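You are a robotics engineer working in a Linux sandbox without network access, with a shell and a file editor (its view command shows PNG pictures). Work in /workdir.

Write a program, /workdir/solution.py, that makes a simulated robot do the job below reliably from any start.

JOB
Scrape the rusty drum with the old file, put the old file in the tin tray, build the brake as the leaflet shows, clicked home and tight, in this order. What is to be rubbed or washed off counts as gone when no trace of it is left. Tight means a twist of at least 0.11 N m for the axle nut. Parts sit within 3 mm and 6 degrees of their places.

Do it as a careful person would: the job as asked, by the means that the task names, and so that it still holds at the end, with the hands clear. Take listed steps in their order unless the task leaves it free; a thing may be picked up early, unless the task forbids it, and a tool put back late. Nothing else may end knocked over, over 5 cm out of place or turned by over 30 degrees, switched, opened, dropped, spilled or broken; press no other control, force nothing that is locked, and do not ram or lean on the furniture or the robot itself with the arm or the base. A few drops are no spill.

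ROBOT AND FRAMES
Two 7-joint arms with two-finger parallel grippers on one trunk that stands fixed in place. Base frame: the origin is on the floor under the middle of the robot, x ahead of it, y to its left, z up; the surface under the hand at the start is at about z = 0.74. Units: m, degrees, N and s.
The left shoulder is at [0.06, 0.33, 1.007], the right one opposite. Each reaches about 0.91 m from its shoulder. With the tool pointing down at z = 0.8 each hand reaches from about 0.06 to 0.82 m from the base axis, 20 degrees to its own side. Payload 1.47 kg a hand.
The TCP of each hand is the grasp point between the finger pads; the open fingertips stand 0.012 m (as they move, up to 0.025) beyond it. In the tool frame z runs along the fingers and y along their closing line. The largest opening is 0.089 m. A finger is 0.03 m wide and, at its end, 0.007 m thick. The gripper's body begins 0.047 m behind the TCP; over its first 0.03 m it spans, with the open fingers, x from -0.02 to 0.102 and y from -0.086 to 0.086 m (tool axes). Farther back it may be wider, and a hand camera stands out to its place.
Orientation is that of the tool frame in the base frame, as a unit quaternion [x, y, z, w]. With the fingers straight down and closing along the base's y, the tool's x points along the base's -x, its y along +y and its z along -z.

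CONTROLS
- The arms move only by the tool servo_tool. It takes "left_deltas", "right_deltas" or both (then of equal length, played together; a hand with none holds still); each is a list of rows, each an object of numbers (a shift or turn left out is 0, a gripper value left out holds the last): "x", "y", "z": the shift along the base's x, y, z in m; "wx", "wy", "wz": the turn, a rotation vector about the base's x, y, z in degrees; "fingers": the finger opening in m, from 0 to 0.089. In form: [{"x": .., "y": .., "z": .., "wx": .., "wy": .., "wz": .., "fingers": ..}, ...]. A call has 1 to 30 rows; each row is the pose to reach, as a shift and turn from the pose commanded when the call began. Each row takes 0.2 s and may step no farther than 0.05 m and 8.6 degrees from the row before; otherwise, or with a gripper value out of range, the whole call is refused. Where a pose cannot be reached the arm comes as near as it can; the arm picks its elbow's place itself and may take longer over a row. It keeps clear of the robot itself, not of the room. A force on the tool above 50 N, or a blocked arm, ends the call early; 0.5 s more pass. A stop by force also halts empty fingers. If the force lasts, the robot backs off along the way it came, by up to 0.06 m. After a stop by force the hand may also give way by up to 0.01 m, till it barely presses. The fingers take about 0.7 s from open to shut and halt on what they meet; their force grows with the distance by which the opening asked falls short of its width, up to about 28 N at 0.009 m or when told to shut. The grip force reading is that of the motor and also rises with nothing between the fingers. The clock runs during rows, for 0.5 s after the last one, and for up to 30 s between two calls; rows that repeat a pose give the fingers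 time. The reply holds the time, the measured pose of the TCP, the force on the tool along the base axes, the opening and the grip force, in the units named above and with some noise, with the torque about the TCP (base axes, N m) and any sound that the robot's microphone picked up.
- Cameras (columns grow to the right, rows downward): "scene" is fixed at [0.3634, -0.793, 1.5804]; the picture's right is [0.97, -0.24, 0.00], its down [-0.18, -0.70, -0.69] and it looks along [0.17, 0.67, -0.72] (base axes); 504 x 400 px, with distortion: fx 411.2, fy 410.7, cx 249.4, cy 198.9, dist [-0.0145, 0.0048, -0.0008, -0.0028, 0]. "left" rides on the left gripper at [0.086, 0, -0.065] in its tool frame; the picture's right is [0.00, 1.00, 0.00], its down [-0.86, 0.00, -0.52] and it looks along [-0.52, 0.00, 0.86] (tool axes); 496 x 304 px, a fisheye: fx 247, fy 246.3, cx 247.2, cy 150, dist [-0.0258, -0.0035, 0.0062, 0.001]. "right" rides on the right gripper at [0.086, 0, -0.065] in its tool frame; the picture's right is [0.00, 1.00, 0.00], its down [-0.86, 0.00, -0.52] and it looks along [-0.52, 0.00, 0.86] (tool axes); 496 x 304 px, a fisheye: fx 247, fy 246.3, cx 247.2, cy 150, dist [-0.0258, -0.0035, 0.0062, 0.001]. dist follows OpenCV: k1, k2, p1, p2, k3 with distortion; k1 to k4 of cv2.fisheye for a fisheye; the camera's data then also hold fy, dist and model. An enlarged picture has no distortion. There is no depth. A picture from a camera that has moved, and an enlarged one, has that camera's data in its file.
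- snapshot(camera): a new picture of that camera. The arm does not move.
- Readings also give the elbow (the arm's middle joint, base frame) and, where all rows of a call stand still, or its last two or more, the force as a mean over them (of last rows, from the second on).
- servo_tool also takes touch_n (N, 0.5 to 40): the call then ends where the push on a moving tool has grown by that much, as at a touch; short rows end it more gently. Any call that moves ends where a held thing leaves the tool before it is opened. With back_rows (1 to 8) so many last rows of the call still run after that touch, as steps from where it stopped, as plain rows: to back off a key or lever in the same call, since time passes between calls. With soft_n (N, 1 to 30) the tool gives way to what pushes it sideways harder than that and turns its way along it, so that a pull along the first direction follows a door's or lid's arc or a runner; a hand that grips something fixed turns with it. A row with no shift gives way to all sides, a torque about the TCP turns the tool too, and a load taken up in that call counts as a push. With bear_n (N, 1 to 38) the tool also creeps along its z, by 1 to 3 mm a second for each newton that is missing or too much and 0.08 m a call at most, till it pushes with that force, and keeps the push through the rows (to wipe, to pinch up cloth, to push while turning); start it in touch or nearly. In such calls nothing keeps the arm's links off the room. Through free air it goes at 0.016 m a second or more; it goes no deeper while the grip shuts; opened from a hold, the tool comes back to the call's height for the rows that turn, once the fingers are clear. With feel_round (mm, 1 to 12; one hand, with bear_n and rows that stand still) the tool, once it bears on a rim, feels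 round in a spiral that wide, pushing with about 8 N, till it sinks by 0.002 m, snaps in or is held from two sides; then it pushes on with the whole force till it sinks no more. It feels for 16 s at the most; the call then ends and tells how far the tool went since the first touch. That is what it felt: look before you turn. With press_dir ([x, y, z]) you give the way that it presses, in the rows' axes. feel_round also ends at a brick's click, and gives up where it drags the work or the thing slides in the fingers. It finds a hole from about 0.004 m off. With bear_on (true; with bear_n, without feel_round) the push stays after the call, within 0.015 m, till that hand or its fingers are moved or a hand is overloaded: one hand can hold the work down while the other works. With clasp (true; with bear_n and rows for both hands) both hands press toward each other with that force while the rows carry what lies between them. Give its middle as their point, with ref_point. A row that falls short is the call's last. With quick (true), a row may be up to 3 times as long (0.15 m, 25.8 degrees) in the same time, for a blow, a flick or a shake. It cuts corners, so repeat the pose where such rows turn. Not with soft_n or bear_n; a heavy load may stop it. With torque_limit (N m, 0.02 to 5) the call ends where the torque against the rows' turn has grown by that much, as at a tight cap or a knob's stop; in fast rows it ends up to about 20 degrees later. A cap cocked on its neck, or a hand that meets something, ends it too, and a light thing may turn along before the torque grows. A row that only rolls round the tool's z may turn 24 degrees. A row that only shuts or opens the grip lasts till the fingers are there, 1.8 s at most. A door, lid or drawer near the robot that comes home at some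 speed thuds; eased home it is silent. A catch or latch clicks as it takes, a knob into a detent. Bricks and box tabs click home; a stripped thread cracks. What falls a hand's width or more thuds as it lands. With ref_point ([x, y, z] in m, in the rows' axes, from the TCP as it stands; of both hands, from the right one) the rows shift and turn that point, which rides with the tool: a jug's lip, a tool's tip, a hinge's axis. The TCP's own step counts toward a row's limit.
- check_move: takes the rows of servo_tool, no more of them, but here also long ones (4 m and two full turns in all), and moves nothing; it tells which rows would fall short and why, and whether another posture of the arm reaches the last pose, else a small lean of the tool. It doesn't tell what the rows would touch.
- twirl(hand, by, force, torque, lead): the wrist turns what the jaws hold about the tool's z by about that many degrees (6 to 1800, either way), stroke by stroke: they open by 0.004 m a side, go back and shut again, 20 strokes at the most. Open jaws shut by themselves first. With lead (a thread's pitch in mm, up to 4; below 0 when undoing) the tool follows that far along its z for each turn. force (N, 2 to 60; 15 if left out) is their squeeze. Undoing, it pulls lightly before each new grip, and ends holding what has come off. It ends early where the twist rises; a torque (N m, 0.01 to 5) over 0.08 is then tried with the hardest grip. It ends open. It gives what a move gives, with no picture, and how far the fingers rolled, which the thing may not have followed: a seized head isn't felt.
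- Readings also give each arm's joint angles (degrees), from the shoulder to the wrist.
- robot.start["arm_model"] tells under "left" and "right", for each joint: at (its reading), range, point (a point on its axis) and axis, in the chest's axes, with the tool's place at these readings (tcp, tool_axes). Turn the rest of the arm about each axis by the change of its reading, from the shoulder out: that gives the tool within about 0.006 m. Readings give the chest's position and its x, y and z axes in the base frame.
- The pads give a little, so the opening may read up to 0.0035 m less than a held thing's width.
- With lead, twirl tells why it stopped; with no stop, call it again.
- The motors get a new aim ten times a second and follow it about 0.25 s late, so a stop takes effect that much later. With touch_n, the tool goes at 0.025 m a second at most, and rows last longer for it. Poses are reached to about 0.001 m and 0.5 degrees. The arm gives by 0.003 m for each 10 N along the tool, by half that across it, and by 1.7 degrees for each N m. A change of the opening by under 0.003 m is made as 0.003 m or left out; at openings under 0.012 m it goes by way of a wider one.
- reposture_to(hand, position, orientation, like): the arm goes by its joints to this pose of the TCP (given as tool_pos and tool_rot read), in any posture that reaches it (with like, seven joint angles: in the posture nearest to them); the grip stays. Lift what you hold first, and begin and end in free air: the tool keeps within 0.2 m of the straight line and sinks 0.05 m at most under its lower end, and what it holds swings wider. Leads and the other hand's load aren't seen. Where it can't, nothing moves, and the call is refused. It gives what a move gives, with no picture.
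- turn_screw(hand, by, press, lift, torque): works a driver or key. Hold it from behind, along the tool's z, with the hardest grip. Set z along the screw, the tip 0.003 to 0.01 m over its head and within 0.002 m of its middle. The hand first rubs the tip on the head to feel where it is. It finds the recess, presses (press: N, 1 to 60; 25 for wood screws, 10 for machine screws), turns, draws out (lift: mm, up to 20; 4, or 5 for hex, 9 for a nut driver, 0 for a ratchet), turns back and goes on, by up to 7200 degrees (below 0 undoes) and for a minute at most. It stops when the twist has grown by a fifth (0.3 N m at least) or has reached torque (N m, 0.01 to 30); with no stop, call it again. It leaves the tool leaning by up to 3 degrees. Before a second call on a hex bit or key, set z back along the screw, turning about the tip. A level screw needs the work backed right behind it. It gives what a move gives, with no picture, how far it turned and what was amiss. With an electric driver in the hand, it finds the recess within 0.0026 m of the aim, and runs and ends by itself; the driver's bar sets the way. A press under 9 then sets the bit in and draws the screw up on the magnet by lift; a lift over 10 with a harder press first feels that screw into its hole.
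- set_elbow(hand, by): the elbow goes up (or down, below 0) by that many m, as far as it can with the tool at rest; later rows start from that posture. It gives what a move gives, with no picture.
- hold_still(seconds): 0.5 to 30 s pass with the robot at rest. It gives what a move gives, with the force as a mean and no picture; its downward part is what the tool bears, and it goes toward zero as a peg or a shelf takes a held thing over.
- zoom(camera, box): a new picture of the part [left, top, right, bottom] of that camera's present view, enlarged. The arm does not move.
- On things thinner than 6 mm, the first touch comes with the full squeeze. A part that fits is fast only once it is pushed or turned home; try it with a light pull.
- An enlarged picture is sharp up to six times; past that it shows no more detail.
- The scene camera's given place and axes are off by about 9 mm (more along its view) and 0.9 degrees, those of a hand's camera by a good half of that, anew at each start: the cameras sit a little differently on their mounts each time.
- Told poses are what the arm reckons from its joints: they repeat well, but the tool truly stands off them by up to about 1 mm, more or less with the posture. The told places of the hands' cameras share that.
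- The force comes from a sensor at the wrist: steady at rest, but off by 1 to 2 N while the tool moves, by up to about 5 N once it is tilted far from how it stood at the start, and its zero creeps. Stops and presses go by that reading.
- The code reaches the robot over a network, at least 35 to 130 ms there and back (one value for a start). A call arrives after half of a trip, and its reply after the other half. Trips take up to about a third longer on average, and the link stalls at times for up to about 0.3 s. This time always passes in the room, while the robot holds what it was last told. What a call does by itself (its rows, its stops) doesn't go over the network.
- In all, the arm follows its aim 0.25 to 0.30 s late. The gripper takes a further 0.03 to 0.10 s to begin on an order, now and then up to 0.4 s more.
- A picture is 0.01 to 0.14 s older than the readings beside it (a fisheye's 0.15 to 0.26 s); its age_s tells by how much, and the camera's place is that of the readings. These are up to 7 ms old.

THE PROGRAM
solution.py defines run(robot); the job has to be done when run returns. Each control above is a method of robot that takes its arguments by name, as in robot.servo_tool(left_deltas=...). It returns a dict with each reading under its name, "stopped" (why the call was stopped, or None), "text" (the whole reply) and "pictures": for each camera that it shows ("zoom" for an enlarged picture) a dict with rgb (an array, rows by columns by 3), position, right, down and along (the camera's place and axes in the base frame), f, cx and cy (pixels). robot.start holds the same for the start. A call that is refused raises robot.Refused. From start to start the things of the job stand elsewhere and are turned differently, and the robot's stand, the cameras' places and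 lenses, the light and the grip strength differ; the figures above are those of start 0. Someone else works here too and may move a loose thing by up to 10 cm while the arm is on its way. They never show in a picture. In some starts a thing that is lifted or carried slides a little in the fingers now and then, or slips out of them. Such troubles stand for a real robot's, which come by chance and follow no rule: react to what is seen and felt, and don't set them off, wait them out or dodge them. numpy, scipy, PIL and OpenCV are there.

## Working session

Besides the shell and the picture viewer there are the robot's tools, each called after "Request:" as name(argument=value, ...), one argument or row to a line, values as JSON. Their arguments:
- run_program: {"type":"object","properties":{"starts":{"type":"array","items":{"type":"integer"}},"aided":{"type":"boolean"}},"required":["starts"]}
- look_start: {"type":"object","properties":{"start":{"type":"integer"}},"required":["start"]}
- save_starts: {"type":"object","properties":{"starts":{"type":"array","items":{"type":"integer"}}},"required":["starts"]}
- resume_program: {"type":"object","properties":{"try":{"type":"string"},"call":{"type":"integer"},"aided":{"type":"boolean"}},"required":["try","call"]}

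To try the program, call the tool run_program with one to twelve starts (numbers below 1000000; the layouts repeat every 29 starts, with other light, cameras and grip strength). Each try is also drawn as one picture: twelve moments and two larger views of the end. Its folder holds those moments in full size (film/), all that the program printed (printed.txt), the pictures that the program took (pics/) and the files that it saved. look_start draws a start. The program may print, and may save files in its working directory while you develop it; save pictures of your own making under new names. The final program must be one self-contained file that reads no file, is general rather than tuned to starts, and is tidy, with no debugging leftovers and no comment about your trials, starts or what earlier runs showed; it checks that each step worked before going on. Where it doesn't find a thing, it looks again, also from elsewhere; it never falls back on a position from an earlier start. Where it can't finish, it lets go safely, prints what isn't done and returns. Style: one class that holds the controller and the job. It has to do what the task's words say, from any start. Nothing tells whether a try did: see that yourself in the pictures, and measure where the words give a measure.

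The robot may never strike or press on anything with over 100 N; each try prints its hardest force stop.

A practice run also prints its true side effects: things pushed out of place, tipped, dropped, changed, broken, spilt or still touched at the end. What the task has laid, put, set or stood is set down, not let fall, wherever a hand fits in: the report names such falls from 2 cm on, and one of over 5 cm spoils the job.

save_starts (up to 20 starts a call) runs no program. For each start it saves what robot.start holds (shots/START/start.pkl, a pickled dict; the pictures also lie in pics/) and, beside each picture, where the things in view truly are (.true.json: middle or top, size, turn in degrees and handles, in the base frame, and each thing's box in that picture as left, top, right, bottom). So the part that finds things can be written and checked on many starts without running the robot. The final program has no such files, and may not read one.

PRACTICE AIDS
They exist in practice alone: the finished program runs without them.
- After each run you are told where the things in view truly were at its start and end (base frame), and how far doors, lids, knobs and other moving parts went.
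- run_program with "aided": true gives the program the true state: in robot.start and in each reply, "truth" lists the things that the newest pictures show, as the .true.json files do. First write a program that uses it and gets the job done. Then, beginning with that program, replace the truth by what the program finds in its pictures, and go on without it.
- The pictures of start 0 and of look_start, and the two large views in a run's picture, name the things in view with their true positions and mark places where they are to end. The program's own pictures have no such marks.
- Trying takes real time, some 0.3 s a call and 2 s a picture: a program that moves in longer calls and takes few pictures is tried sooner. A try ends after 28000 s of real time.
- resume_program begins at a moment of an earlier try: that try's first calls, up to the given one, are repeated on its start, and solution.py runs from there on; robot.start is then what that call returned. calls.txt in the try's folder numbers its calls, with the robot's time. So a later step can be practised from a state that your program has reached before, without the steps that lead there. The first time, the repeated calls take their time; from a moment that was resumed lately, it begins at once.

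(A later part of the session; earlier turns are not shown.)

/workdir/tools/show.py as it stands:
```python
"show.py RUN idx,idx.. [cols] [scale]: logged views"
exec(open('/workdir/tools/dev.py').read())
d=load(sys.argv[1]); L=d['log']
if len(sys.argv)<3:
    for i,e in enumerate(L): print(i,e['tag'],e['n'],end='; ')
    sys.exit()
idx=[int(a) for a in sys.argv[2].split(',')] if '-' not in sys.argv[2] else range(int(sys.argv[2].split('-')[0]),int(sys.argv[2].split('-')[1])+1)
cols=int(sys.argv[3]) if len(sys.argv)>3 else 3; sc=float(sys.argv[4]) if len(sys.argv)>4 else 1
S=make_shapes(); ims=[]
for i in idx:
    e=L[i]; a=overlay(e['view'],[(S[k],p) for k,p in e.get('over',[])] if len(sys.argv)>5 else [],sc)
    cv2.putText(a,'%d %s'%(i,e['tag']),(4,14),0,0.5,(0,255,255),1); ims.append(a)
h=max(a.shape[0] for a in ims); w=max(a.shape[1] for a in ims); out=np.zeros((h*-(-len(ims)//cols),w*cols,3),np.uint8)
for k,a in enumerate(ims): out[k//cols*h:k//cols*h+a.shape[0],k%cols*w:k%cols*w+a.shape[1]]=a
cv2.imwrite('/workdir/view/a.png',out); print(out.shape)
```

Request:
run_program(
  starts=[32,34,35,37,38,40,43,45],
)

```text
start 32: the program ran to its end; ended at 2263 s after 1257 calls; force stops 0; side effects: none; picture: runs/046_start32/film.png
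truly, at the start (base frame, m): old file middle [0.419, -0.082, 0.752], turned -91.0 degrees; rusty drum middle [0.641, -0.351, 0.776], turned -70.0 degrees; tray top [0.396, -0.396, 0.744], turned -86.0 degrees; new brake shoe middle [0.53, 0.115, 0.755], turned 101.0 degrees; hold-down spring middle [0.699, 0.461, 0.747], turned 116.0 degrees; wheel bearing middle [0.545, 0.471, 0.746], turned 101.0 degrees; new brake shoe middle [0.711, 0.093, 0.755], turned 90.0 degrees; wheel bearing middle [0.762, 0.014, 0.746], turned -173.0 degrees; bearing spacer middle [0.65, 0.309, 0.772], turned -116.0 degrees; wheel cylinder middle [0.549, 0.281, 0.763], turned -135.0 degrees; return spring middle [0.381, 0.233, 0.745], turned 48.0 degrees; spring retainer middle [0.629, 0.474, 0.744], turned 156.0 degrees; return spring middle [0.688, 0.378, 0.757], turned -3.0 degrees; spring retainer middle [0.605, 0.227, 0.756], turned -26.0 degrees; axle nut middle [0.507, 0.207, 0.746], turned 14.0 degrees; grease cap middle [0.684, 0.243, 0.77], turned -84.0 degrees
truly, at the end (base frame, m): old file middle [0.396, -0.392, 0.755], turned -86.0 degrees; rusty drum middle [0.613, -0.06, 0.839], turned 41.0 degrees; tray top [0.396, -0.396, 0.744], turned -86.0 degrees; new brake shoe middle [0.613, -0.002, 0.815], turned 90.0 degrees; wheel bearing middle [0.613, -0.06, 0.818], turned 75.0 degrees; new brake shoe middle [0.613, -0.118, 0.815], turned -92.0 degrees; wheel bearing middle [0.613, -0.06, 0.87], turned -163.0 degrees; bearing spacer middle [0.613, -0.06, 0.844], turned -140.0 degrees; wheel cylinder middle [0.679, -0.06, 0.814], turned 89.0 degrees; return spring middle [0.573, -0.06, 0.817], turned 90.0 degrees; return spring middle [0.653, -0.06, 0.817], turned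 90.0 degrees; axle nut middle [0.613, -0.06, 0.882], turned -90.0 degrees; grease cap middle [0.613, -0.06, 0.882], turned -104.0 degrees; tin tray middle [0.396, -0.396, 0.75], turned -86.0 degrees
Done.
['== CHECKPOINT 18cap call 1205 t2186'] .#1257 t2263 repos r [ 340.3 -478.6 1066.7] F [-1.   0.3 -0.2] M [ -7 -12   1] w0.0 g20 n0

start 34: the program ran to its end; ended at 2358 s after 1357 calls; force stops 0; side effects: none; picture: runs/046_start34/film.png
truly, at the start (base frame, m): old file middle [0.412, -0.131, 0.752], turned -81.0 degrees; rusty drum middle [0.644, -0.377, 0.776], turned -20.0 degrees; tray top [0.411, -0.459, 0.744], turned -97.0 degrees; new brake shoe middle [0.402, 0.119, 0.755], turned -146.0 degrees; hold-down spring middle [0.785, 0.366, 0.747], turned 120.0 degrees; wheel bearing middle [0.642, 0.478, 0.746], turned 153.0 degrees; new brake shoe middle [0.755, 0.016, 0.755], turned -154.0 degrees; hold-down spring middle [0.575, 0.407, 0.747], turned 118.0 degrees; wheel bearing middle [0.637, 0.336, 0.758], turned 167.0 degrees; bearing spacer middle [0.424, 0.279, 0.772], turned -117.0 degrees; wheel cylinder middle [0.603, 0.252, 0.763], turned -58.0 degrees; return spring middle [0.704, 0.206, 0.757], turned 13.0 degrees; spring retainer middle [0.368, 0.263, 0.744], turned -23.0 degrees; return spring middle [0.75, 0.278, 0.757], turned 179.0 degrees; spring retainer middle [0.48, 0.276, 0.756], turned -111.0 degrees; axle nut middle [0.695, 0.353, 0.758], turned 180.0 degrees
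truly, at the end (base frame, m): old file middle [0.411, -0.454, 0.756], turned -96.0 degrees; rusty drum middle [0.613, -0.11, 0.839], turned 28.0 degrees; tray top [0.411, -0.459, 0.744], turned -97.0 degrees; new brake shoe middle [0.612, -0.052, 0.815], turned 90.0 degrees; wheel bearing middle [0.613, -0.11, 0.818], turned 108.0 degrees; new brake shoe middle [0.614, -0.167, 0.815], turned -88.0 degrees; hold-down spring middle [0.613, -0.042, 0.823], turned 21.0 degrees; wheel bearing middle [0.613, -0.11, 0.87], turned 120.0 degrees; bearing spacer middle [0.613, -0.11, 0.844], turned -131.0 degrees; wheel cylinder middle [0.679, -0.11, 0.814], turned -90.0 degrees; return spring middle [0.653, -0.11, 0.817], turned 90.0 degrees; spring retainer middle [0.613, -0.041, 0.835], turned -69.0 degrees; return spring middle [0.573, -0.11, 0.817], turned -90.0 degrees; spring retainer middle [0.613, -0.179, 0.835], turned 83.0 degrees; axle nut middle [0.613, -0.11, 0.882], turned 30.0 degrees; grease cap middle [0.613, -0.11, 0.882], turned -86.0 degrees
Looking again: a thing slipped out of the fingers
Looking again: a thing slipped out of the fingers
Done.
['== CHECKPOINT 18cap call 1326 t2312'] .#1357 t2358 repos r [ 340.2 -480.  1067. ] F [ 0.1 -2.9  0.3] M [46  0 -1] w56.4 g0 n0

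start 35: the program ran to its end; ended at 3170 s after 1995 calls; force stops 0; side effects: none; picture: runs/046_start35/film.png
truly, at the start (base frame, m): old file middle [0.284, 0.041, 0.752], turned -104.0 degrees; rusty drum middle [0.553, -0.202, 0.776], turned 130.0 degrees; tray top [0.334, -0.31, 0.744], turned -86.0 degrees; new brake shoe middle [0.398, 0.224, 0.755], turned 95.0 degrees; wheel bearing middle [0.494, 0.485, 0.758], turned 73.0 degrees; new brake shoe middle [0.669, 0.275, 0.755], turned 158.0 degrees; hold-down spring middle [0.406, 0.133, 0.747], turned 161.0 degrees; wheel bearing middle [0.556, 0.418, 0.758], turned -98.0 degrees; bearing spacer middle [0.503, 0.384, 0.772], turned 83.0 degrees; wheel cylinder middle [0.726, 0.482, 0.751], turned -45.0 degrees; return spring middle [0.322, 0.322, 0.757], turned -154.0 degrees; spring retainer middle [0.312, 0.422, 0.747], turned -68.0 degrees; return spring middle [0.534, 0.256, 0.745], turned 81.0 degrees; spring retainer middle [0.471, 0.298, 0.744], turned 19.0 degrees; axle nut middle [0.374, 0.491, 0.758], turned -122.0 degrees; grease cap middle [0.561, 0.572, 0.758], turned 30.0 degrees
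truly, at the end (base frame, m): 
ner does not go in
Looking again: there is no free way for the right hand
Looking again: there is no free way for the right hand
Looking again: there is no free way for the right hand
Looking again: there is no free way for the right hand
Looking again: there is no free way for the right hand
Looking again: there is no free way for the right hand
Stopped, because it went wrong too often
Not done: fitting the retainer, fitting the bearing, fitting the spacer, fitting the drum, fitting the bearing
['== CHECKPOINT 12retainer call 1594 t2711'] .#1995 t3170 repos r [ 339.8 -480.2 1066.3] F [ 1.2 -0.2  1.1] M [ 1 14  3] w24.4 g0 n0

start 37: the program ran to its end; ended at 2114 s after 1220 calls; force stops 0; side effects: none; picture: runs/046_start37/film.png
truly, at the start (base frame, m): old file middle [0.452, 0.112, 0.753], turned 95.0 degrees; rusty drum middle [0.597, -0.321, 0.776], turned 99.0 degrees; tray top [0.409, -0.368, 0.744], turned -93.0 degrees; new brake shoe middle [0.575, 0.124, 0.755], turned 37.0 degrees; hold-down spring middle [0.528, 0.305, 0.759], turned 91.0 degrees; wheel bearing middle [0.729, 0.375, 0.758], turned -112.0 degrees; new brake shoe middle [0.747, 0.155, 0.755], turned 62.0 degrees; hold-down spring middle [0.355, 0.315, 0.747], turned -97.0 degrees; wheel bearing middle [0.727, 0.032, 0.746], turned -45.0 degrees; bearing spacer middle [0.499, 0.45, 0.76], turned 4.0 degrees; wheel cylinder middle [0.642, 0.308, 0.763], turned -48.0 degrees; return spring middle [0.458, 0.345, 0.764], turned -90.0 degrees; spring retainer middle [0.383, 0.373, 0.744], turned 55.0 degrees; return spring middle [0.807, 0.311, 0.745], turned 77.0 degrees; spring retainer middle [0.693, 0.481, 0.744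], turned 101.0 degrees; axle nut middle [0.381, 0.262, 0.746], turned -133.0 degrees
truly, at the end (base frame, m): 
Looking again: the coil is not where it was
Looking again: the fingers met something
Looking again: the fingers met something
Looking again: the fingers met something
Looking again: the fingers met something
Looking again: the fingers met something
Stopped, because it went wrong too often
Not done: fitting the coil, fitting the retainer, fitting the retainer, fitting the bearing, fitting the space
['== CHECKPOINT 10coil call 854 t1487'] .#1220 t2114 repos r [ 340.5 -480.1 1066.7] F [-0.1 -0.6 -0.8] M [10 -2  1] w22.0 g0 n0

start 38: the program ran to its end; ended at 2530 s after 1435 calls; force stops 0; side effects: none; picture: runs/046_start38/film.png
truly, at the start (base frame, m): old file middle [0.447, 0.072, 0.752], turned -98.0 degrees; rusty drum middle [0.742, -0.138, 0.776], turned -73.0 degrees; tray top [0.464, -0.232, 0.744], turned -81.0 degrees; new brake shoe middle [0.558, 0.256, 0.755], turned 153.0 degrees; hold-down spring middle [0.701, 0.593, 0.747], turned 65.0 degrees; wheel bearing middle [0.431, 0.456, 0.746], turned 96.0 degrees; new brake shoe middle [0.835, 0.215, 0.755], turned -3.0 degrees; wheel bearing middle [0.436, 0.384, 0.746], turned 74.0 degrees; bearing spacer middle [0.673, 0.265, 0.76], turned -101.0 degrees; wheel cylinder middle [0.633, 0.552, 0.763], turned -86.0 degrees; return spring middle [0.443, 0.559, 0.745], turned -79.0 degrees; spring retainer middle [0.589, 0.346, 0.744], turned -64.0 degrees; return spring middle [0.75, 0.38, 0.757], turned -100.0 degrees; spring retainer middle [0.678, 0.501, 0.756], turned 110.0 degrees; axle nut middle [0.656, 0.441, 0.758], turned 27.0 degrees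; grease cap middle [0.836, 0.39, 0.764], turned 48.0 degrees
truly, at the end (base frame, m): old file middle [0.466, -0.238, 0.756], turned 99.0 degrees; rusty drum middle [0.663, 0.09, 0.839], turned 53.0 degrees; tray top [0.464, -0.232, 0.744], turned -81.0 degrees; new brake shoe middle [0.662, 0.148, 0.815], turned 91.0 degrees; wheel bearing middle [0.663, 0.089, 0.818], turned 118.0 degrees; new brake shoe middle [0.663, 0.032, 0.815], turned -91.0 degrees; wheel bearing middle [0.663, 0.09, 0.87], turned 58.0 degrees; bearing spacer middle [0.663, 0.089, 0.844], turned -106.0 degrees; wheel cylinder middle [0.729, 0.09, 0.814], turned 90.0 degrees; return spring middle [0.703, 0.09, 0.817], turned -89.0 degrees; return spring middle [0.623, 0.09, 0.817], turned -90.0 degrees; axle nut middle [0.663, 0.09, 0.882], turned 30.0 degrees; grease cap middle [0.663, 0.09, 0.882], turned 48.0 degrees; tin tray middle [0.464, -0.232, 0.75], turned -81.0 degrees
Looking again: a thing slipped out of the fingers
Done.
['== CHECKPOINT 18cap call 1344 t2403'] .#1435 t2530 repos l [ 340.5  480.5 1067.1] F [ 0.1  0.2 -0.5] M [-5 -1  3] w0.0 g22 n0

start 40: the program ran to its end; ended at 2475 s after 1404 calls; force stops 0; side effects: none; picture: runs/046_start40/film.png
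truly, at the start (base frame, m): old file middle [0.493, -0.003, 0.752], turned -81.0 degrees; rusty drum middle [0.664, -0.154, 0.776], turned -90.0 degrees; tray top [0.473, -0.306, 0.744], turned -88.0 degrees; new brake shoe middle [0.435, 0.22, 0.755], turned 88.0 degrees; hold-down spring middle [0.774, 0.538, 0.747], turned 97.0 degrees; wheel bearing middle [0.914, 0.345, 0.746], turned -43.0 degrees; new brake shoe middle [0.725, 0.206, 0.755], turned 50.0 degrees; wheel bearing middle [0.657, 0.598, 0.746], turned 18.0 degrees; bearing spacer middle [0.61, 0.216, 0.76], turned 92.0 degrees; wheel cylinder middle [0.373, 0.324, 0.751], turned 64.0 degrees; return spring middle [0.538, 0.415, 0.757], turned 29.0 degrees; spring retainer middle [0.857, 0.512, 0.744], turned 96.0 degrees; return spring middle [0.391, 0.44, 0.745], turned 105.0 degrees; spring retainer middle [0.618, 0.418, 0.756], turned -135.0 degrees; axle nut middle [0.525, 0.493, 0.758], turned 176.0 degrees; grease cap middle [0.791, 0.322, 0.758], turned 87.0 degrees
truly, at the end (base frame, m): old file middle [0.474, -0.313, 0.756], turned 93.0 degrees; rusty drum middle [0.613, 0.04, 0.839], turned 134.0 degrees; tray top [0.473, -0.306, 0.744], turned -88.0 degrees; new brake shoe middle [0.614, 0.098, 0.815], turned 90.0 degrees; wheel bearing middle [0.613, 0.04, 0.87], turned -76.0 degrees; new brake shoe middle [0.613, -0.018, 0.815], turned -90.0 degrees; wheel bearing middle [0.613, 0.04, 0.818], turned -45.0 degrees; bearing spacer middle [0.613, 0.04, 0.844], turned 67.0 degrees; wheel cylinder middle [0.679, 0.04, 0.814], turned 91.0 degrees; return spring middle [0.653, 0.04, 0.817], turned 90.0 degrees; return spring middle [0.573, 0.04, 0.817], turned 90.0 degrees; axle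 nut middle [0.613, 0.04, 0.882], turned 150.0 degrees; grease cap middle [0.613, 0.04, 0.882], turned 65.0 degrees; tin tray middle [0.473, -0.306, 0.75], turned -88.0 degrees
Looking again: the fingers met something
Looking again: the fingers met something
Done.
['== CHECKPOINT 18cap call 1359 t2410'] .#1404 t2475 repos l [ 340.2  480.1 1067.4] F [-0.9  0.1  0.2] M [ -2 -12   0] w0.0 g22 n0

start 43: the program ran to its end; ended at 2758 s after 1567 calls; force stops 0; side effects: none; picture: runs/046_start43/film.png
truly, at the start (base frame, m): old file middle [0.36, 0.001, 0.752], turned -95.0 degrees; rusty drum middle [0.602, -0.295, 0.776], turned -144.0 degrees; tray top [0.384, -0.359, 0.744], turned -92.0 degrees; new brake shoe middle [0.473, 0.173, 0.755], turned 90.0 degrees; wheel bearing middle [0.576, 0.401, 0.758], turned -4.0 degrees; new brake shoe middle [0.722, -0.033, 0.755], turned 150.0 degrees; hold-down spring middle [0.359, 0.424, 0.747], turned 173.0 degrees; wheel bearing middle [0.548, 0.32, 0.758], turned -159.0 degrees; bearing spacer middle [0.696, 0.506, 0.76], turned -93.0 degrees; wheel cylinder middle [0.626, 0.126, 0.751], turned 0.0 degrees; return spring middle [0.379, 0.236, 0.745], turned 177.0 degrees; spring retainer middle [0.631, 0.373, 0.756], turned 127.0 degrees; return spring middle [0.545, 0.467, 0.757], turned 179.0 degrees; spring retainer middle [0.461, 0.114, 0.744], turned -26.0 degrees; axle nut middle [0.363, 0.518, 0.746], turned -13.0 degrees; grease cap middle [0.772, 0.449, 0.758], turned -91.0 degrees
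truly, at the end (base frame, m): old file middle [0.385, -0.364, 0.755], turned 88.0 degrees; rusty drum middle [0.563, -0.01, 0.839], turned 127.0 degrees; tray top [0.384, -0.359, 0.744], turned -92.0 degrees; new brake shoe middle [0.564, 0.048, 0.815], turned 90.0 degrees; wheel bearing middle [0.563, -0.01, 0.818], turned -45.0 degrees; new brake shoe middle [0.563, -0.067, 0.815], turned -91.0 degrees; hold-down spring middle [0.563, -0.079, 0.823], turned 77.0 degrees; wheel bearing middle [0.563, -0.01, 0.87], turned 165.0 degrees; bearing spacer middle [0.563, -0.01, 0.844], turned 157.0 degrees; wheel cylinder middle [0.629, -0.01, 0.814], turned 91.0 degrees; return spring middle [0.603, -0.01, 0.817], turned 90.0 degrees; return spring middle [0.523, -0.01, 0.817], turned -90.0 degrees; spring retainer middle [0.563, -0.079, 0.835], turned -81.0 degrees; axle nut middle [0.563, -0.01, 0.882], turned -113.0 degrees; grease cap middle [0.563, -0.01, 0.882], turned -133.0 degrees; tin tray middle [0.384, -0.359, 0.75], turned -92.0 degrees
Done.
['== CHECKPOINT 18cap call 1536 t2714'] .#1567 t2758 repos l [ 339.6  480.  1067.2] F [-0.4  1.6  0.8] M [-25  -4   0] w56.3 g0 n0

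start 45: the program ran to its end; ended at 2341 s after 1256 calls; force stops 0; side effects: none; picture: runs/046_start45/film.png
truly, at the start (base frame, m): old file middle [0.374, 0.066, 0.752], turned -107.0 degrees; rusty drum middle [0.674, -0.374, 0.776], turned 30.0 degrees; tray top [0.426, -0.358, 0.744], turned -84.0 degrees; new brake shoe middle [0.525, 0.082, 0.755], turned 96.0 degrees; wheel bearing middle [0.9, 0.324, 0.746], turned -166.0 degrees; new brake shoe middle [0.738, 0.053, 0.755], turned -178.0 degrees; wheel bearing middle [0.685, 0.223, 0.758], turned -114.0 degrees; bearing spacer middle [0.632, 0.411, 0.76], turned -56.0 degrees; wheel cylinder middle [0.522, 0.182, 0.763], turned -69.0 degrees; return spring middle [0.483, 0.32, 0.757], turned -92.0 degrees; spring retainer middle [0.564, 0.237, 0.756], turned -87.0 degrees; return spring middle [0.411, 0.228, 0.759], turned 175.0 degrees; spring retainer middle [0.376, 0.265, 0.744], turned -105.0 degrees; axle nut middle [0.447, -0.101, 0.746], turned 29.0 degrees; grease cap middle [0.652, 0.09, 0.758], turned 174.0 degrees
truly, at the end (base frame, m): old file middle [0.425, -0.353, 0.756], turned -84.0 degrees; rusty drum middle [0.613, -0.11, 0.839], turned -45.0 degrees; tray top [0.426, -0.358, 0.744], turned -84.0 degrees; new brake shoe middle [0.612, -0.053, 0.815], turned 90.0 degrees; wheel bearing middle [0.613, -0.11, 0.87], turned 133.0 degrees; new brake shoe middle [0.613, -0.167, 0.815], turned -89.0 degrees; wheel bearing middle [0.613, -0.11, 0.818], turned -135.0 degrees; bearing spacer middle [0.613, -0.11, 0.844], turned -108.0 degrees; wheel cylinder middle [0.679, -0.11, 0.814], turned 90.0 degrees; return spring middle [0.653, -0.11, 0.817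], turned 90.0 degrees; return spring middle [0.573, -0.11, 0.817], turned -90.0 degrees; spring retainer middle [0.613, -0.041, 0.835], turned -129.0 degrees; axle nut middle [0.613, -0.11, 0.882], turned -150.0 degrees; grease cap middle [0.613, -0.11, 0.882], turned 148.0 degrees; tin tray middle [0.426, -0.358, 0.75], turned -84.0 degrees
Done.
['== CHECKPOINT 18cap call 1207 t2270'] .#1256 t2341 repos r [ 339.7 -480.4 1067.6] F [-0.1 -0.7  0. ] M [11 -2 -1] w0.0 g20 n0
```

```bash
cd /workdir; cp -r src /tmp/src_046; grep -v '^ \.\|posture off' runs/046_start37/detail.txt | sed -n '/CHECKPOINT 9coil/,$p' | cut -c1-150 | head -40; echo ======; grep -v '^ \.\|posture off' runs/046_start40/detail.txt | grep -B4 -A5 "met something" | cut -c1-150
```

```text
== CHECKPOINT 9coil call 822 t1444
   [132] glance coil [ 0.7 -0.2 -0.1] [-0.  0.  0.] q 0.84
#833 t1464 picked coil lean 0 left [533.4 304.4 781.4] F [-1.  -0.7  0.1] w 13.3
   [133] held coil [-0.1  0.1  0.2] [-0.1 -0.4 -0. ] q 0.77
   [134] held coil [-0.   0.1  0.2] [-0.  -0.6 -0. ] q 0.79
#846 t1479   touch left off [ 0.7 -0.1  0.6] [-0.1 -0.1  0. ] F [-0.8 -0.9  0.6] w 13.3
#847 t1481   press 6 {'upright': np.False_} left off [ 0.9 -0.2  0.6] [-0.2 -0.3  0. ] F [-1.1 -0.5  6.6] w 13.3
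#850 t1484   unloaded left off [ 1.1 -0.4  0.6] [-0.1 -0.1  0. ] F [-1.1 -0.6  2.6] w 13.3
   [135] glance coil [0.8 0.7 0.2] [-0.1 -0.2  0. ] q 0.77
== CHECKPOINT 10coil call 854 t1487
   [136] glance coil [ 1.1 -0.6 -0. ] [-0.  0.  0.] q 0.8
#867 t1506 picked coil lean 10 right [358.8 319.2 772. ] F [ 0.  -0.9 -0.5] w 13.7
   [137] held coil [0.3 0.1 0.3] [-0.  -0.1 -0. ] q 0.49
   [138] held coil [-0.2  0.1  0.9] [-0.   0.6 -0. ] q 0.5
   [139] held coil [-5.4  0.2  4.9] [0. 2. 0.] q 0.54
#882 t1526   touch right off [ 0.3 -0.7 15.2] [-0.1 -0.3 -0.3] F [-0.7 -0.9  0.3] w 13.7
#886 t1533   unloaded right off [ 0.8 -0.3 15.2] [-0.   0.2  0.1] F [-0.5 -0.7  1.9] w 13.7
#887 t1535   press 6 {'upright': np.True_} right off [ 1.2 -0.1 15.2] [-0.1  0.1  0.1] F [-2.6 -1.3  6.4] w 13.7
   #888 servo: the right tool went since the first touch: [-0.0016, 0.0038, -0.0067] | stopped in row 2 (right hand): it sank and bears again, or is h
#888 t1541   press 10 {'feel_round': 2} right off [-0.5  3.6  8.6] [ 0.2 -1.1  0.9] F [-0.4 -0.6 -0.1] w 13.7
#892 t1548   unloaded right off [1.7 2.5 4.7] [-0.1  0.2 -0.1] F [-0.2 -1.8  2. ] w 13.3
#896 t1555   unloaded right off [1.6 2.6 4.7] [-0.  -0.1  0.1] F [ 0.  -2.9  1.8] w 13.3
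   #897 servo: the right tool went since the first touch: [-0.002, 0.0, 0.0006] | stopped in row 2 (right hand): it sank and bears again, or is held f
#897 t1560   press 10 {'feel_round': 3.5} right off [-0.8  2.8  5.4] [ 0.3 -1.3 -0.7] F [ 0.3 -1.9  0. ] w 13.3
#901 t1567   unloaded right off [0.9 2.7 4.6] [ 0.1 -0.2 -0.2] F [1.8 0.3 1.6] w 13.3
#902 t1568   unloaded right off [0.9 2.7 4.7] [-0.  -0.1 -0.2] F [ 0.1 -0.2  0.4] w 13.3
#903 t1570   touch right off [ 0.7  3.5 34.9] [-0.  -0.1 -0.2] F [-0.8 -0.6 -0.9] w 13.3
   [140] held coil [-1.5  0.1 -0.9] [-0.1  1.  -0. ] q 0.51
   [141] held coil [ 0.3  0.  -2.7] [-0.  -0.5 -0. ] q 0.51
#915 t1581   touch right off [ 0.4  0.9 10.6] [-0.2 -0.   0.2] F [ 0.1  0.6 -0.2] w 13.3
#919 t1588   unloaded right off [1.3 1.  4.8] [-0.1 -0.1 -0.3] F [-0.7  0.   2.1] w 13.3
#923 t1595   unloaded right off [1.2 0.9 4.8] [0.1 0.2 0. ] F [0.5 0.5 0.2] w 13.3
#924 t1597   press 6 {'upright': np.False_} right off [1.2 0.9 4.8] [ 0.1  0.1 -0.1] F [-1.4 -0.4  6.9] w 13.3
   #925 servo: the right tool went since the first touch: [-0.0019, 0.0, 0.0006] | stopped in row 2 (right hand): it sank and bears again, or is held 
#925 t1602   press 10 {'feel_round': 2} right off [-0.5  1.   5.5] [ 0.3 -1.  -0.5] F [-0.3  0.3  0.4] w 13.3
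#929 t1608   unloaded right off [1.1 0.9 5. ] [ 0.2 -0.2 -0.2] F [ 0.1 -1.8  1.8] w 13.3
   #930 servo: the right tool went since the first touch: [-0.0075, 0.0064, -0.0116] | stopped in row 2 (right hand): it sank and bears again, or is h
#930 t1616   press 10 {'feel_round': 3.5} right off [-6.1  7.4 -6.6] [-0.  -0.6 -0.8] F [ 0.  -0.4 -0.7] w 12.9
#930 t1616   unloaded right off [-6.1  7.4 -6.6] [-0.  -0.6 -0.8] F [ 0.  -0.4 -0.7] w 12.9
   [142] glance coil [-0.2  0.  -0. ] [-0.  0. -0.] q 0.25
======
#816 t1488   press 30  left off [-0.1 -0.1  0. ] [0. 0. 0.] F [-8.8  4.7 33.6] w 0.0
   poked spring True
== CHECKPOINT 9coil call 820 t1493
   [137] glance coil [0.1 1.5 0. ] [ 0. -0. -0.] q 0.76
Looking again: the fingers met something
#899 t1602 surveyed
   [158] glance coil [0.2 1.6 0. ] [-0. -0. -0.] q 0.76
Looking again: the fingers met something
#964 t1690 surveyed
   [175] glance coil [-0.8  0.5  0. ] [ 0. -0.  0.] q 0.8
#974 t1706 picked coil lean 0 left [596.5 301.4 770. ] F [ 0.3 -0.2  0.1] w 13.1
   [176] held coil [-0.1  0.2  0.1] [ 0.  -1.2  0. ] q 0.56
   [177] held coil [ 0.   0.4 -0.1] [ 0.   0.2 -0. ] q 0.65
```

```bash
cd /workdir; grep -v '^ \.\|posture off' runs/046_start35/detail.txt | sed -n '/CHECKPOINT 11retainer/,$p' | cut -c1-135 | sed "s/{'upright': np.False_}//" | grep -v "unloaded\|surveyed" | head -90
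```

```text
== CHECKPOINT 11retainer call 846 t1501
   [139] glance retainer [ 0.1 -0.  -0. ] [ 0. -0.  0.] q 0.93
#858 t1521 picked retainer lean 0 left [470.5 297.9 766.5] F [-0.3  1.1  0.7] w 14.8
   [140] held retainer [-0.1  0.  -0.1] [-0.1 -0.2 -0. ] q 0.94
#869 t1534   touch left off [ 0.4  0.7 -0.7] [-0.3 -0.1 -0.2] F [-0.4  1.1 -0.5] w 14.8
#870 t1536   press 6  left off [ 0.6  0.5 -0.7] [-0.4 -0.5 -0.2] F [-0.5  1.5  6. ] w 14.8
#871 t1538   press 14  left off [ 0.6  0.4 -0.8] [-0.4 -0.6 -0.2] F [-2.8  2.8 14.1] w 14.8
   [141] glance retainer [ 0.7  0.3 -0.5] [-0.  0.  0.] q 0.96
#887 t1555   press 8  left off [-0.4  0.1 -2.2] [0. 0. 0.] F [-0.4  1.6  8. ] w 0.0
#888 t1557   press 20  left off [-0.4 -0.  -2.3] [0. 0. 0.] F [-3.8  3.4 22.1] w 0.0
#889 t1559   press 30  left off [-0.3 -0.1 -2.3] [0. 0. 0.] F [-7.1  5.4 32.2] w 0.0
   poked retainer False
   [142] glance retainer [-0.4  0.3 -0.1] [ 0. -0.  0.] q 0.96
#905 t1583 picked retainer lean 20 right [513.5 102.6 854.3] F [0.6 1.1 1.3] w 15.5
   tugged retainer right
   [143] held retainer [-0.2 -0.2 -0.5] [ 0.  -0.4  0. ] q 0.92
#926 t1609   touch right off [-0.2 -0.2  4. ] [-0.4  0.2 -0.1] F [0.4 1.  1.8] w 15.5
#931 t1618   press 6  right off [0.3 0.8 4. ] [ 0.3 -0.2  0.1] F [0.2 0.5 5.3] w 15.5
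   #932 servo: the right tool went since the first touch: [0.0, 0.0009, 0.0]
#932 t1635   press 10 {'feel_round': 2} right off [0.3 1.7 4. ] [0.3 0.5 0.6] F [-3.4 -1.4  9.8] w 15.2
   #936 servo: the right tool went since the first touch: [-0.0014, -0.0001, -0.0002]
#936 t1658   press 10 {'feel_round': 3.5} right off [-0.6  1.1  3.7] [ 0.6 -0.6  2.7] F [0.5 3.1 6.3] w 14.8
#941 t1666   touch right off [-1.2 -0.8 19.7] [-0.5  0.8 -0.2] F [0.6 0.8 0.8] w 14.8
   [144] held retainer [ 0.9 -0.  -0.1] [0.  0.3 0. ] q 0.95
#951 t1675   touch right off [ 0.  -0.5  3.9] [ 0.1  0.  -0.2] F [0.1 0.9 1.6] w 14.8
#956 t1684   press 6  right off [0.2 1.  4. ] [ 0.4 -0.3 -0.1] F [0.5 1.4 6.1] w 14.8
   #957 servo: the right tool went since the first touch: [0.0001, 0.0004, 0.0001] | stopped in row 2 (right hand): it sank and bears a
#957 t1698   press 10 {'feel_round': 2} right off [0.3 1.3 4.1] [0.1 0.3 1.1] F [0.  0.4 2.5] w 14.8
   #961 servo: the right tool went since the first touch: [-0.0007, -0.0044, -0.0007]
#961 t1721   press 10 {'feel_round': 3.5} right off [-0.4 -3.1  3.3] [ 3.2 -1.6  2.7] F [-4.1  2.2 11.7] w 14.8
#969 t1732   touch right off [ 1.3 -3.7 19.6] [-0.8  0.4 -0.5] F [0.4 0.8 0.9] w 14.8
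Looking again: the retainer does not go in
   [145] held retainer [ 0.2  0.  -0.4] [-0.   1.3 -0. ] q 0.97
#989 t1758 set down right [ 340.1 -480.2 1067.3] F [0.4 0.7 0.9] w 25.2
   [160] glance retainer [0.  0.1 0. ] [0. 0. 0.] q 0.94
#1039 t1834 picked retainer lean 0 left [333.7 100.2 766.5] F [-0.7  2.  -0.9] w 15.2
   [161] held retainer [-0.  -0.1 -0.4] [ 0.  -0.4  0. ] q 0.97
#1050 t1846   touch left off [ 0.1  0.1 -1. ] [0.2 0.2 0. ] F [-0.7  2.1 -0.8] w 15.2
#1051 t1848   press 6  left off [ 0.1  0.2 -1. ] [-0.  -0.1  0. ] F [-1.   2.4  6. ] w 15.2
#1052 t1851   press 14  left off [ 0.6 -0.1 -1.3] [-0.2 -0.5  0.1] F [-2.9  3.5 14.8] w 14.8
   [162] glance retainer [ 0.3  0.2 -0.6] [-0.2 -0.1  0. ] q 0.96
#1068 t1868   press 8  left off [-0.2 -0.  -2.6] [0. 0. 0.] F [-1.3  3.1  8.4] w 0.0
#1069 t1870   press 20  left off [-0.2  0.1 -2.7] [0. 0. 0.] F [-5.8  5.7 22.8] w 0.0
#1070 t1872   press 30  left off [-0.3  0.2 -2.8] [0. 0. 0.] F [-9.7  5.9 33. ] w 0.0
   poked retainer False
   [163] glance retainer [-0.  -0.5 -0.1] [ 0. -0.  0.] q 0.94
#1086 t1896 picked retainer lean 20 right [513.  101.7 854.1] F [0.6 0.5 1.2] w 15.9
   tugged retainer right
   [164] held retainer [-0.1 -0.3 -0.4] [ 0.  -0.4  0. ] q 0.94
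#1107 t1921   touch right off [-0.1 -0.   4.1] [0.1 0.2 0. ] F [0.9 0.6 1.4] w 15.9
#1112 t1930   press 6  right off [0.7 0.9 4.2] [-0.  -0.5  0. ] F [0.7 0.8 5.5] w 15.9
   #1113 servo: the right tool went since the first touch: [-0.0013, 0.0005, -0.0001]
#1113 t1947   press 10 {'feel_round': 2} right off [-0.7  1.4  3.8] [ 0.4 -0.3 -0. ] F [0.1 0.6 9.4] w 15.5
   #1118 servo: the right tool went since the first touch: [0.0, 0.0, -0.0003] | stopped in row 2 (right hand): it sank and bears again
#1118 t1968   press 10 {'feel_round': 3.5} right off [-0.6  0.8  3.8] [ 1.8 -0.5  1.8] F [0.8 0.6 1.5] w 14.8
#1124 t1978   touch right off [ 0.4  1.8 20.6] [ 0.1 -0.2 -0.2] F [0.5 0.5 0.6] w 14.8
   [165] held retainer [ 1.7 -0.1  0.1] [0. 1. 0.] q 0.95
#1134 t1987   touch right off [-0.1  0.1  3.9] [-0.  -0.2  0.1] F [0.6 0.4 1.6] w 14.8
#1139 t1996   press 6  right off [0.5 1.2 3.8] [ 0.3 -0.  -0.1] F [-0.4 -0.2  7.2] w 14.8
   #1140 servo: the right tool went since the first touch: [-0.0007, -0.0005, -0.0002]
#1140 t2012   press 10 {'feel_round': 2} right off [-0.3  0.8  3.7] [ 0.9 -1.7 -1. ] F [-2.   2.1  8.3] w 14.8
   #1145 servo: the right tool went since the first touch: [-0.0017, -0.0015, -0.0006] | stopped in row 2 (right hand): it sank and bea
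#1145 t2033   press 10 {'feel_round': 3.5} right off [-0.6 -2.4  3.2] [ 2.7 -1.4  2. ] F [0.6 2.6 1.2] w 14.8
#1151 t2042   touch right off [-0.7 -0.9 20. ] [-0.2 -0.2  0.1] F [0.2 0.6 0.6] w 14.8
Looking again: the retainer does not go in
   [166] held retainer [ 0.1  0.  -0.3] [0.  0.7 0. ] q 0.96
#1171 t2068 set down right [ 339.6 -480.4 1066.9] F [0.4 0.6 1. ] w 25.2
   [181] glance retainer [ 0.2 -0.  -0.1] [0. 0. 0.] q 0.95
#1221 t2142 picked retainer lean 0 left [333.4 100.8 766.2] F [-0.8  1.8 -0.7] w 15.2
   [182] held retainer [ 0.2  0.  -0.4] [ 0.  -0.5  0. ] q 0.96
#1232 t2155   touch left off [-0.2 -0.3 -0.9] [ 0.1 -0.5  0. ] F [-0.7  2.1 -0.3] w 15.2
#1233 t2157   press 6  left off [ 0.2 -0.7 -1. ] [ 0.  -0.8  0. ] F [-2.1  2.7  7.1] w 15.2
#1234 t2160   press 14  left off [ 0.3 -0.7 -1.3] [-0.2 -1.1  0.1] F [-3.5  3.4 14.7] w 14.8
   [183] glance retainer [ 0.  -0.4 -0.7] [ 0.  0. -0.] q 0.96
#1250 t2177   press 8  left off [ 0.6  0.5 -2.6] [0. 0. 0.] F [-1.1  2.5  8.3] w 0.0
#1251 t2179   press 20  left off [ 0.6  0.7 -2.7] [0. 0. 0.] F [-5.   4.6 22.8] w 0.0
#1252 t2181   press 30  left off [ 0.7  0.7 -2.8] [0. 0. 0.] F [-8.3  6.4 32.7] w 0.0
   poked retainer False
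   [184] glance retainer [-0.6  0.1 -0. ] [ 0. -0.  0.] q 0.98
#1271 t2210 picked retainer lean 10 right [512.2 106.4 850.1] F [1.  0.3 1. ] w 15.5
   tugged retainer right
   [185] held retainer [ 0.2 -0.1 -0.5] [ 0.2 -0.5 -0. ] q 0.86
#1292 t2235   touch right off [ 0.3 -0.2  4.3] [ 0.1  0.  -0.2] F [ 0.1 -0.1  1.7] w 15.5
#1297 t2244   press 6  right off [ 0.9 -0.4  4.1] [ 0.5 -0.3  0.2] F [-0.4 -0.2  5.6] w 15.5
   #1298 servo: the right tool went since the first touch: [-0.0023, -0.0011, -0.0005] | stopped in row 2 (right hand): it sank and bea
#1298 t2251   press 10 {'feel_round': 2} right off [-1.2 -1.4  3.5] [ 1.3 -1.8  0.1] F [0.8 0.4 1.7] w 15.5
   #1303 servo: the right tool went since the first touch: [-0.0008, -0.0003, -0.0001] | stopped in row 2 (right hand): it sank and bea
#1303 t2262   press 10 {'feel_round': 3.5} right off [-1.1 -1.6  3.5] [ 1.4 -0.9  1.5] F [ 0.9 -0.2  2.6] w 15.5
#1308 t2270   touch right off [-0.3 -1.3 19.8] [ 0.1 -0.1 -0.1] F [0.6 0.3 1.1] w 15.5
   [186] held retainer [ 0.2  0.1 -0.2] [ 0.  0. -0.] q 0.86
```

```bash
cd /workdir; grep -v '^ \.\|posture off' runs/046_start37/detail.txt | sed -n '/\[142\]/,$p' | cut -c1-150 | head -14; echo =====; grep -v '^ \.\|posture off' runs/046_start35/detail.txt | cut -c1-135 | grep -B14 -m1 "no free way" | grep -v unloaded; python3 tools/show.py 046_start37 133,136,137,139,140,142,157,158 4 0.8 o
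```

```text
   [142] glance coil [-0.2  0.  -0. ] [-0.  0. -0.] q 0.25
   [143] examine coil False [ 611.9 -128.9  823.1] tilt 0
Looking again: the coil is not where it was
#991 t1691 surveyed
   [159] glance coil [0. 0. 0.] [0. 0. 0.] q None
Looking again: the fingers met something
#1046 t1785 surveyed
   [172] glance coil [0. 0. 0.] [0. 0. 0.] q None
Looking again: the fingers met something
#1100 t1880 surveyed
   [185] glance coil [0. 0. 0.] [0. 0. 0.] q None
Looking again: the fingers met something
#1154 t1975 surveyed
   [198] glance coil [0. 0. 0.] [0. 0. 0.] q None
=====
   #1609 REFUSED reposture_to: it found no way there; nothing moved
   #1610 REFUSED reposture_to: it found no way there; nothing moved
   #1611 REFUSED reposture_to: it found no way there; nothing moved
   #1612 REFUSED reposture_to: it found no way there; nothing moved
   #1616 REFUSED reposture_to: it found no way there; nothing moved
   #1617 REFUSED reposture_to: it found no way there; nothing moved
   #1620 REFUSED reposture_to: it found no way there; nothing moved
   #1622 REFUSED reposture_to: it found no way there; nothing moved
   #1624 REFUSED reposture_to: it found no way there; nothing moved
   #1626 REFUSED reposture_to: it found no way there; nothing moved
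   #1627 REFUSED reposture_to: it found no way there; nothing moved
   #1628 REFUSED reposture_to: it found no way there; nothing moved
   #1629 REFUSED reposture_to: it found no way there; nothing moved
   #1631 REFUSED reposture_to: it found no way there; nothing moved
Looking again: there is no free way for the right hand
(794, 1588, 3)
```

View /workdir/view/a.png

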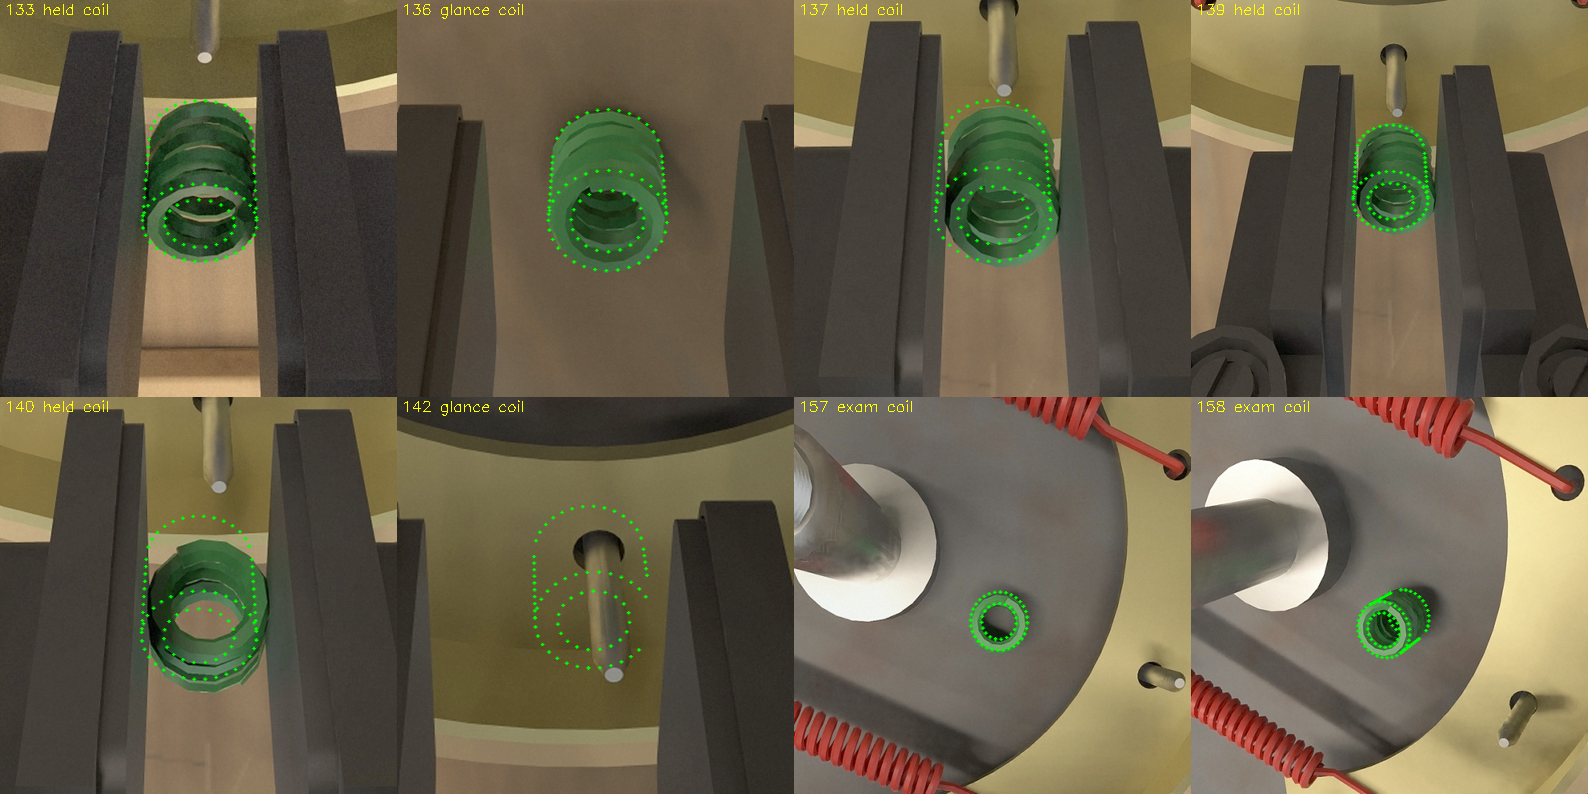

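```bash
cd /workdir && ls && wc -l src/* && ls runs | tail -20
```

```text
__pycache__
a1.py
a2.py
a3.py
a4.py
a5.py
a6.py
a7.py
b1.py
big.pkl
c1.py
c2.py
cal.pkl
cal0.pkl
d1.py
e1.py
e10.py
e11.py
e12.py
e13.py
e14.py
e15.py
e16.py
e2.py
e3.py
e4.py
e5.py
e6.py
e7.py
e8.py
e9.py
f1.py
f2.py
g1.py
g2.py
m1.py
m10.py
m11.py
m12.py
m13.py
m14.py
m15.py
m16.py
m17.py
m18.py
m19.py
m2.py
m20.py
m21.py
m22.py
m23.py
m24.py
m25.py
m26.py
m27.py
m28.py
m29.py
m3.py
m30.py
m31.py
m32.py
m33.py
m34.py
m35.py
m36.py
m37.py
m38.py
m39.py
m4.py
m40.py
m41.py
m42.py
m43.py
m44.py
m45.py
m46.py
m5.py
m6.py
m7.py
m8.py
m9.py
pics
plates.pkl
poses0.pkl
runs
shots
solution.py
src
start0
tools
view
w0.py
    15 src/00_head.py
    96 src/10_geom.py
   184 src/20_shapes.py
   326 src/30_vision.py
   297 src/40_hand.py
   335 src/50_robot.py
   175 src/55_survey.py
    61 src/58_grasping.py
   293 src/60_handling.py
   136 src/62_scrape.py
   239 src/66_drum.py
   236 src/70_brake.py
     4 src/90_run.py
  2397 total
044_start3
044_start5
044_start6
044_start9
045_start0
045_start1
045_start12
045_start13
045_start17
045_start19
045_start2
045_start7
046_start32
046_start34
046_start35
046_start37
046_start38
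046_start40
046_start43
046_start45
```

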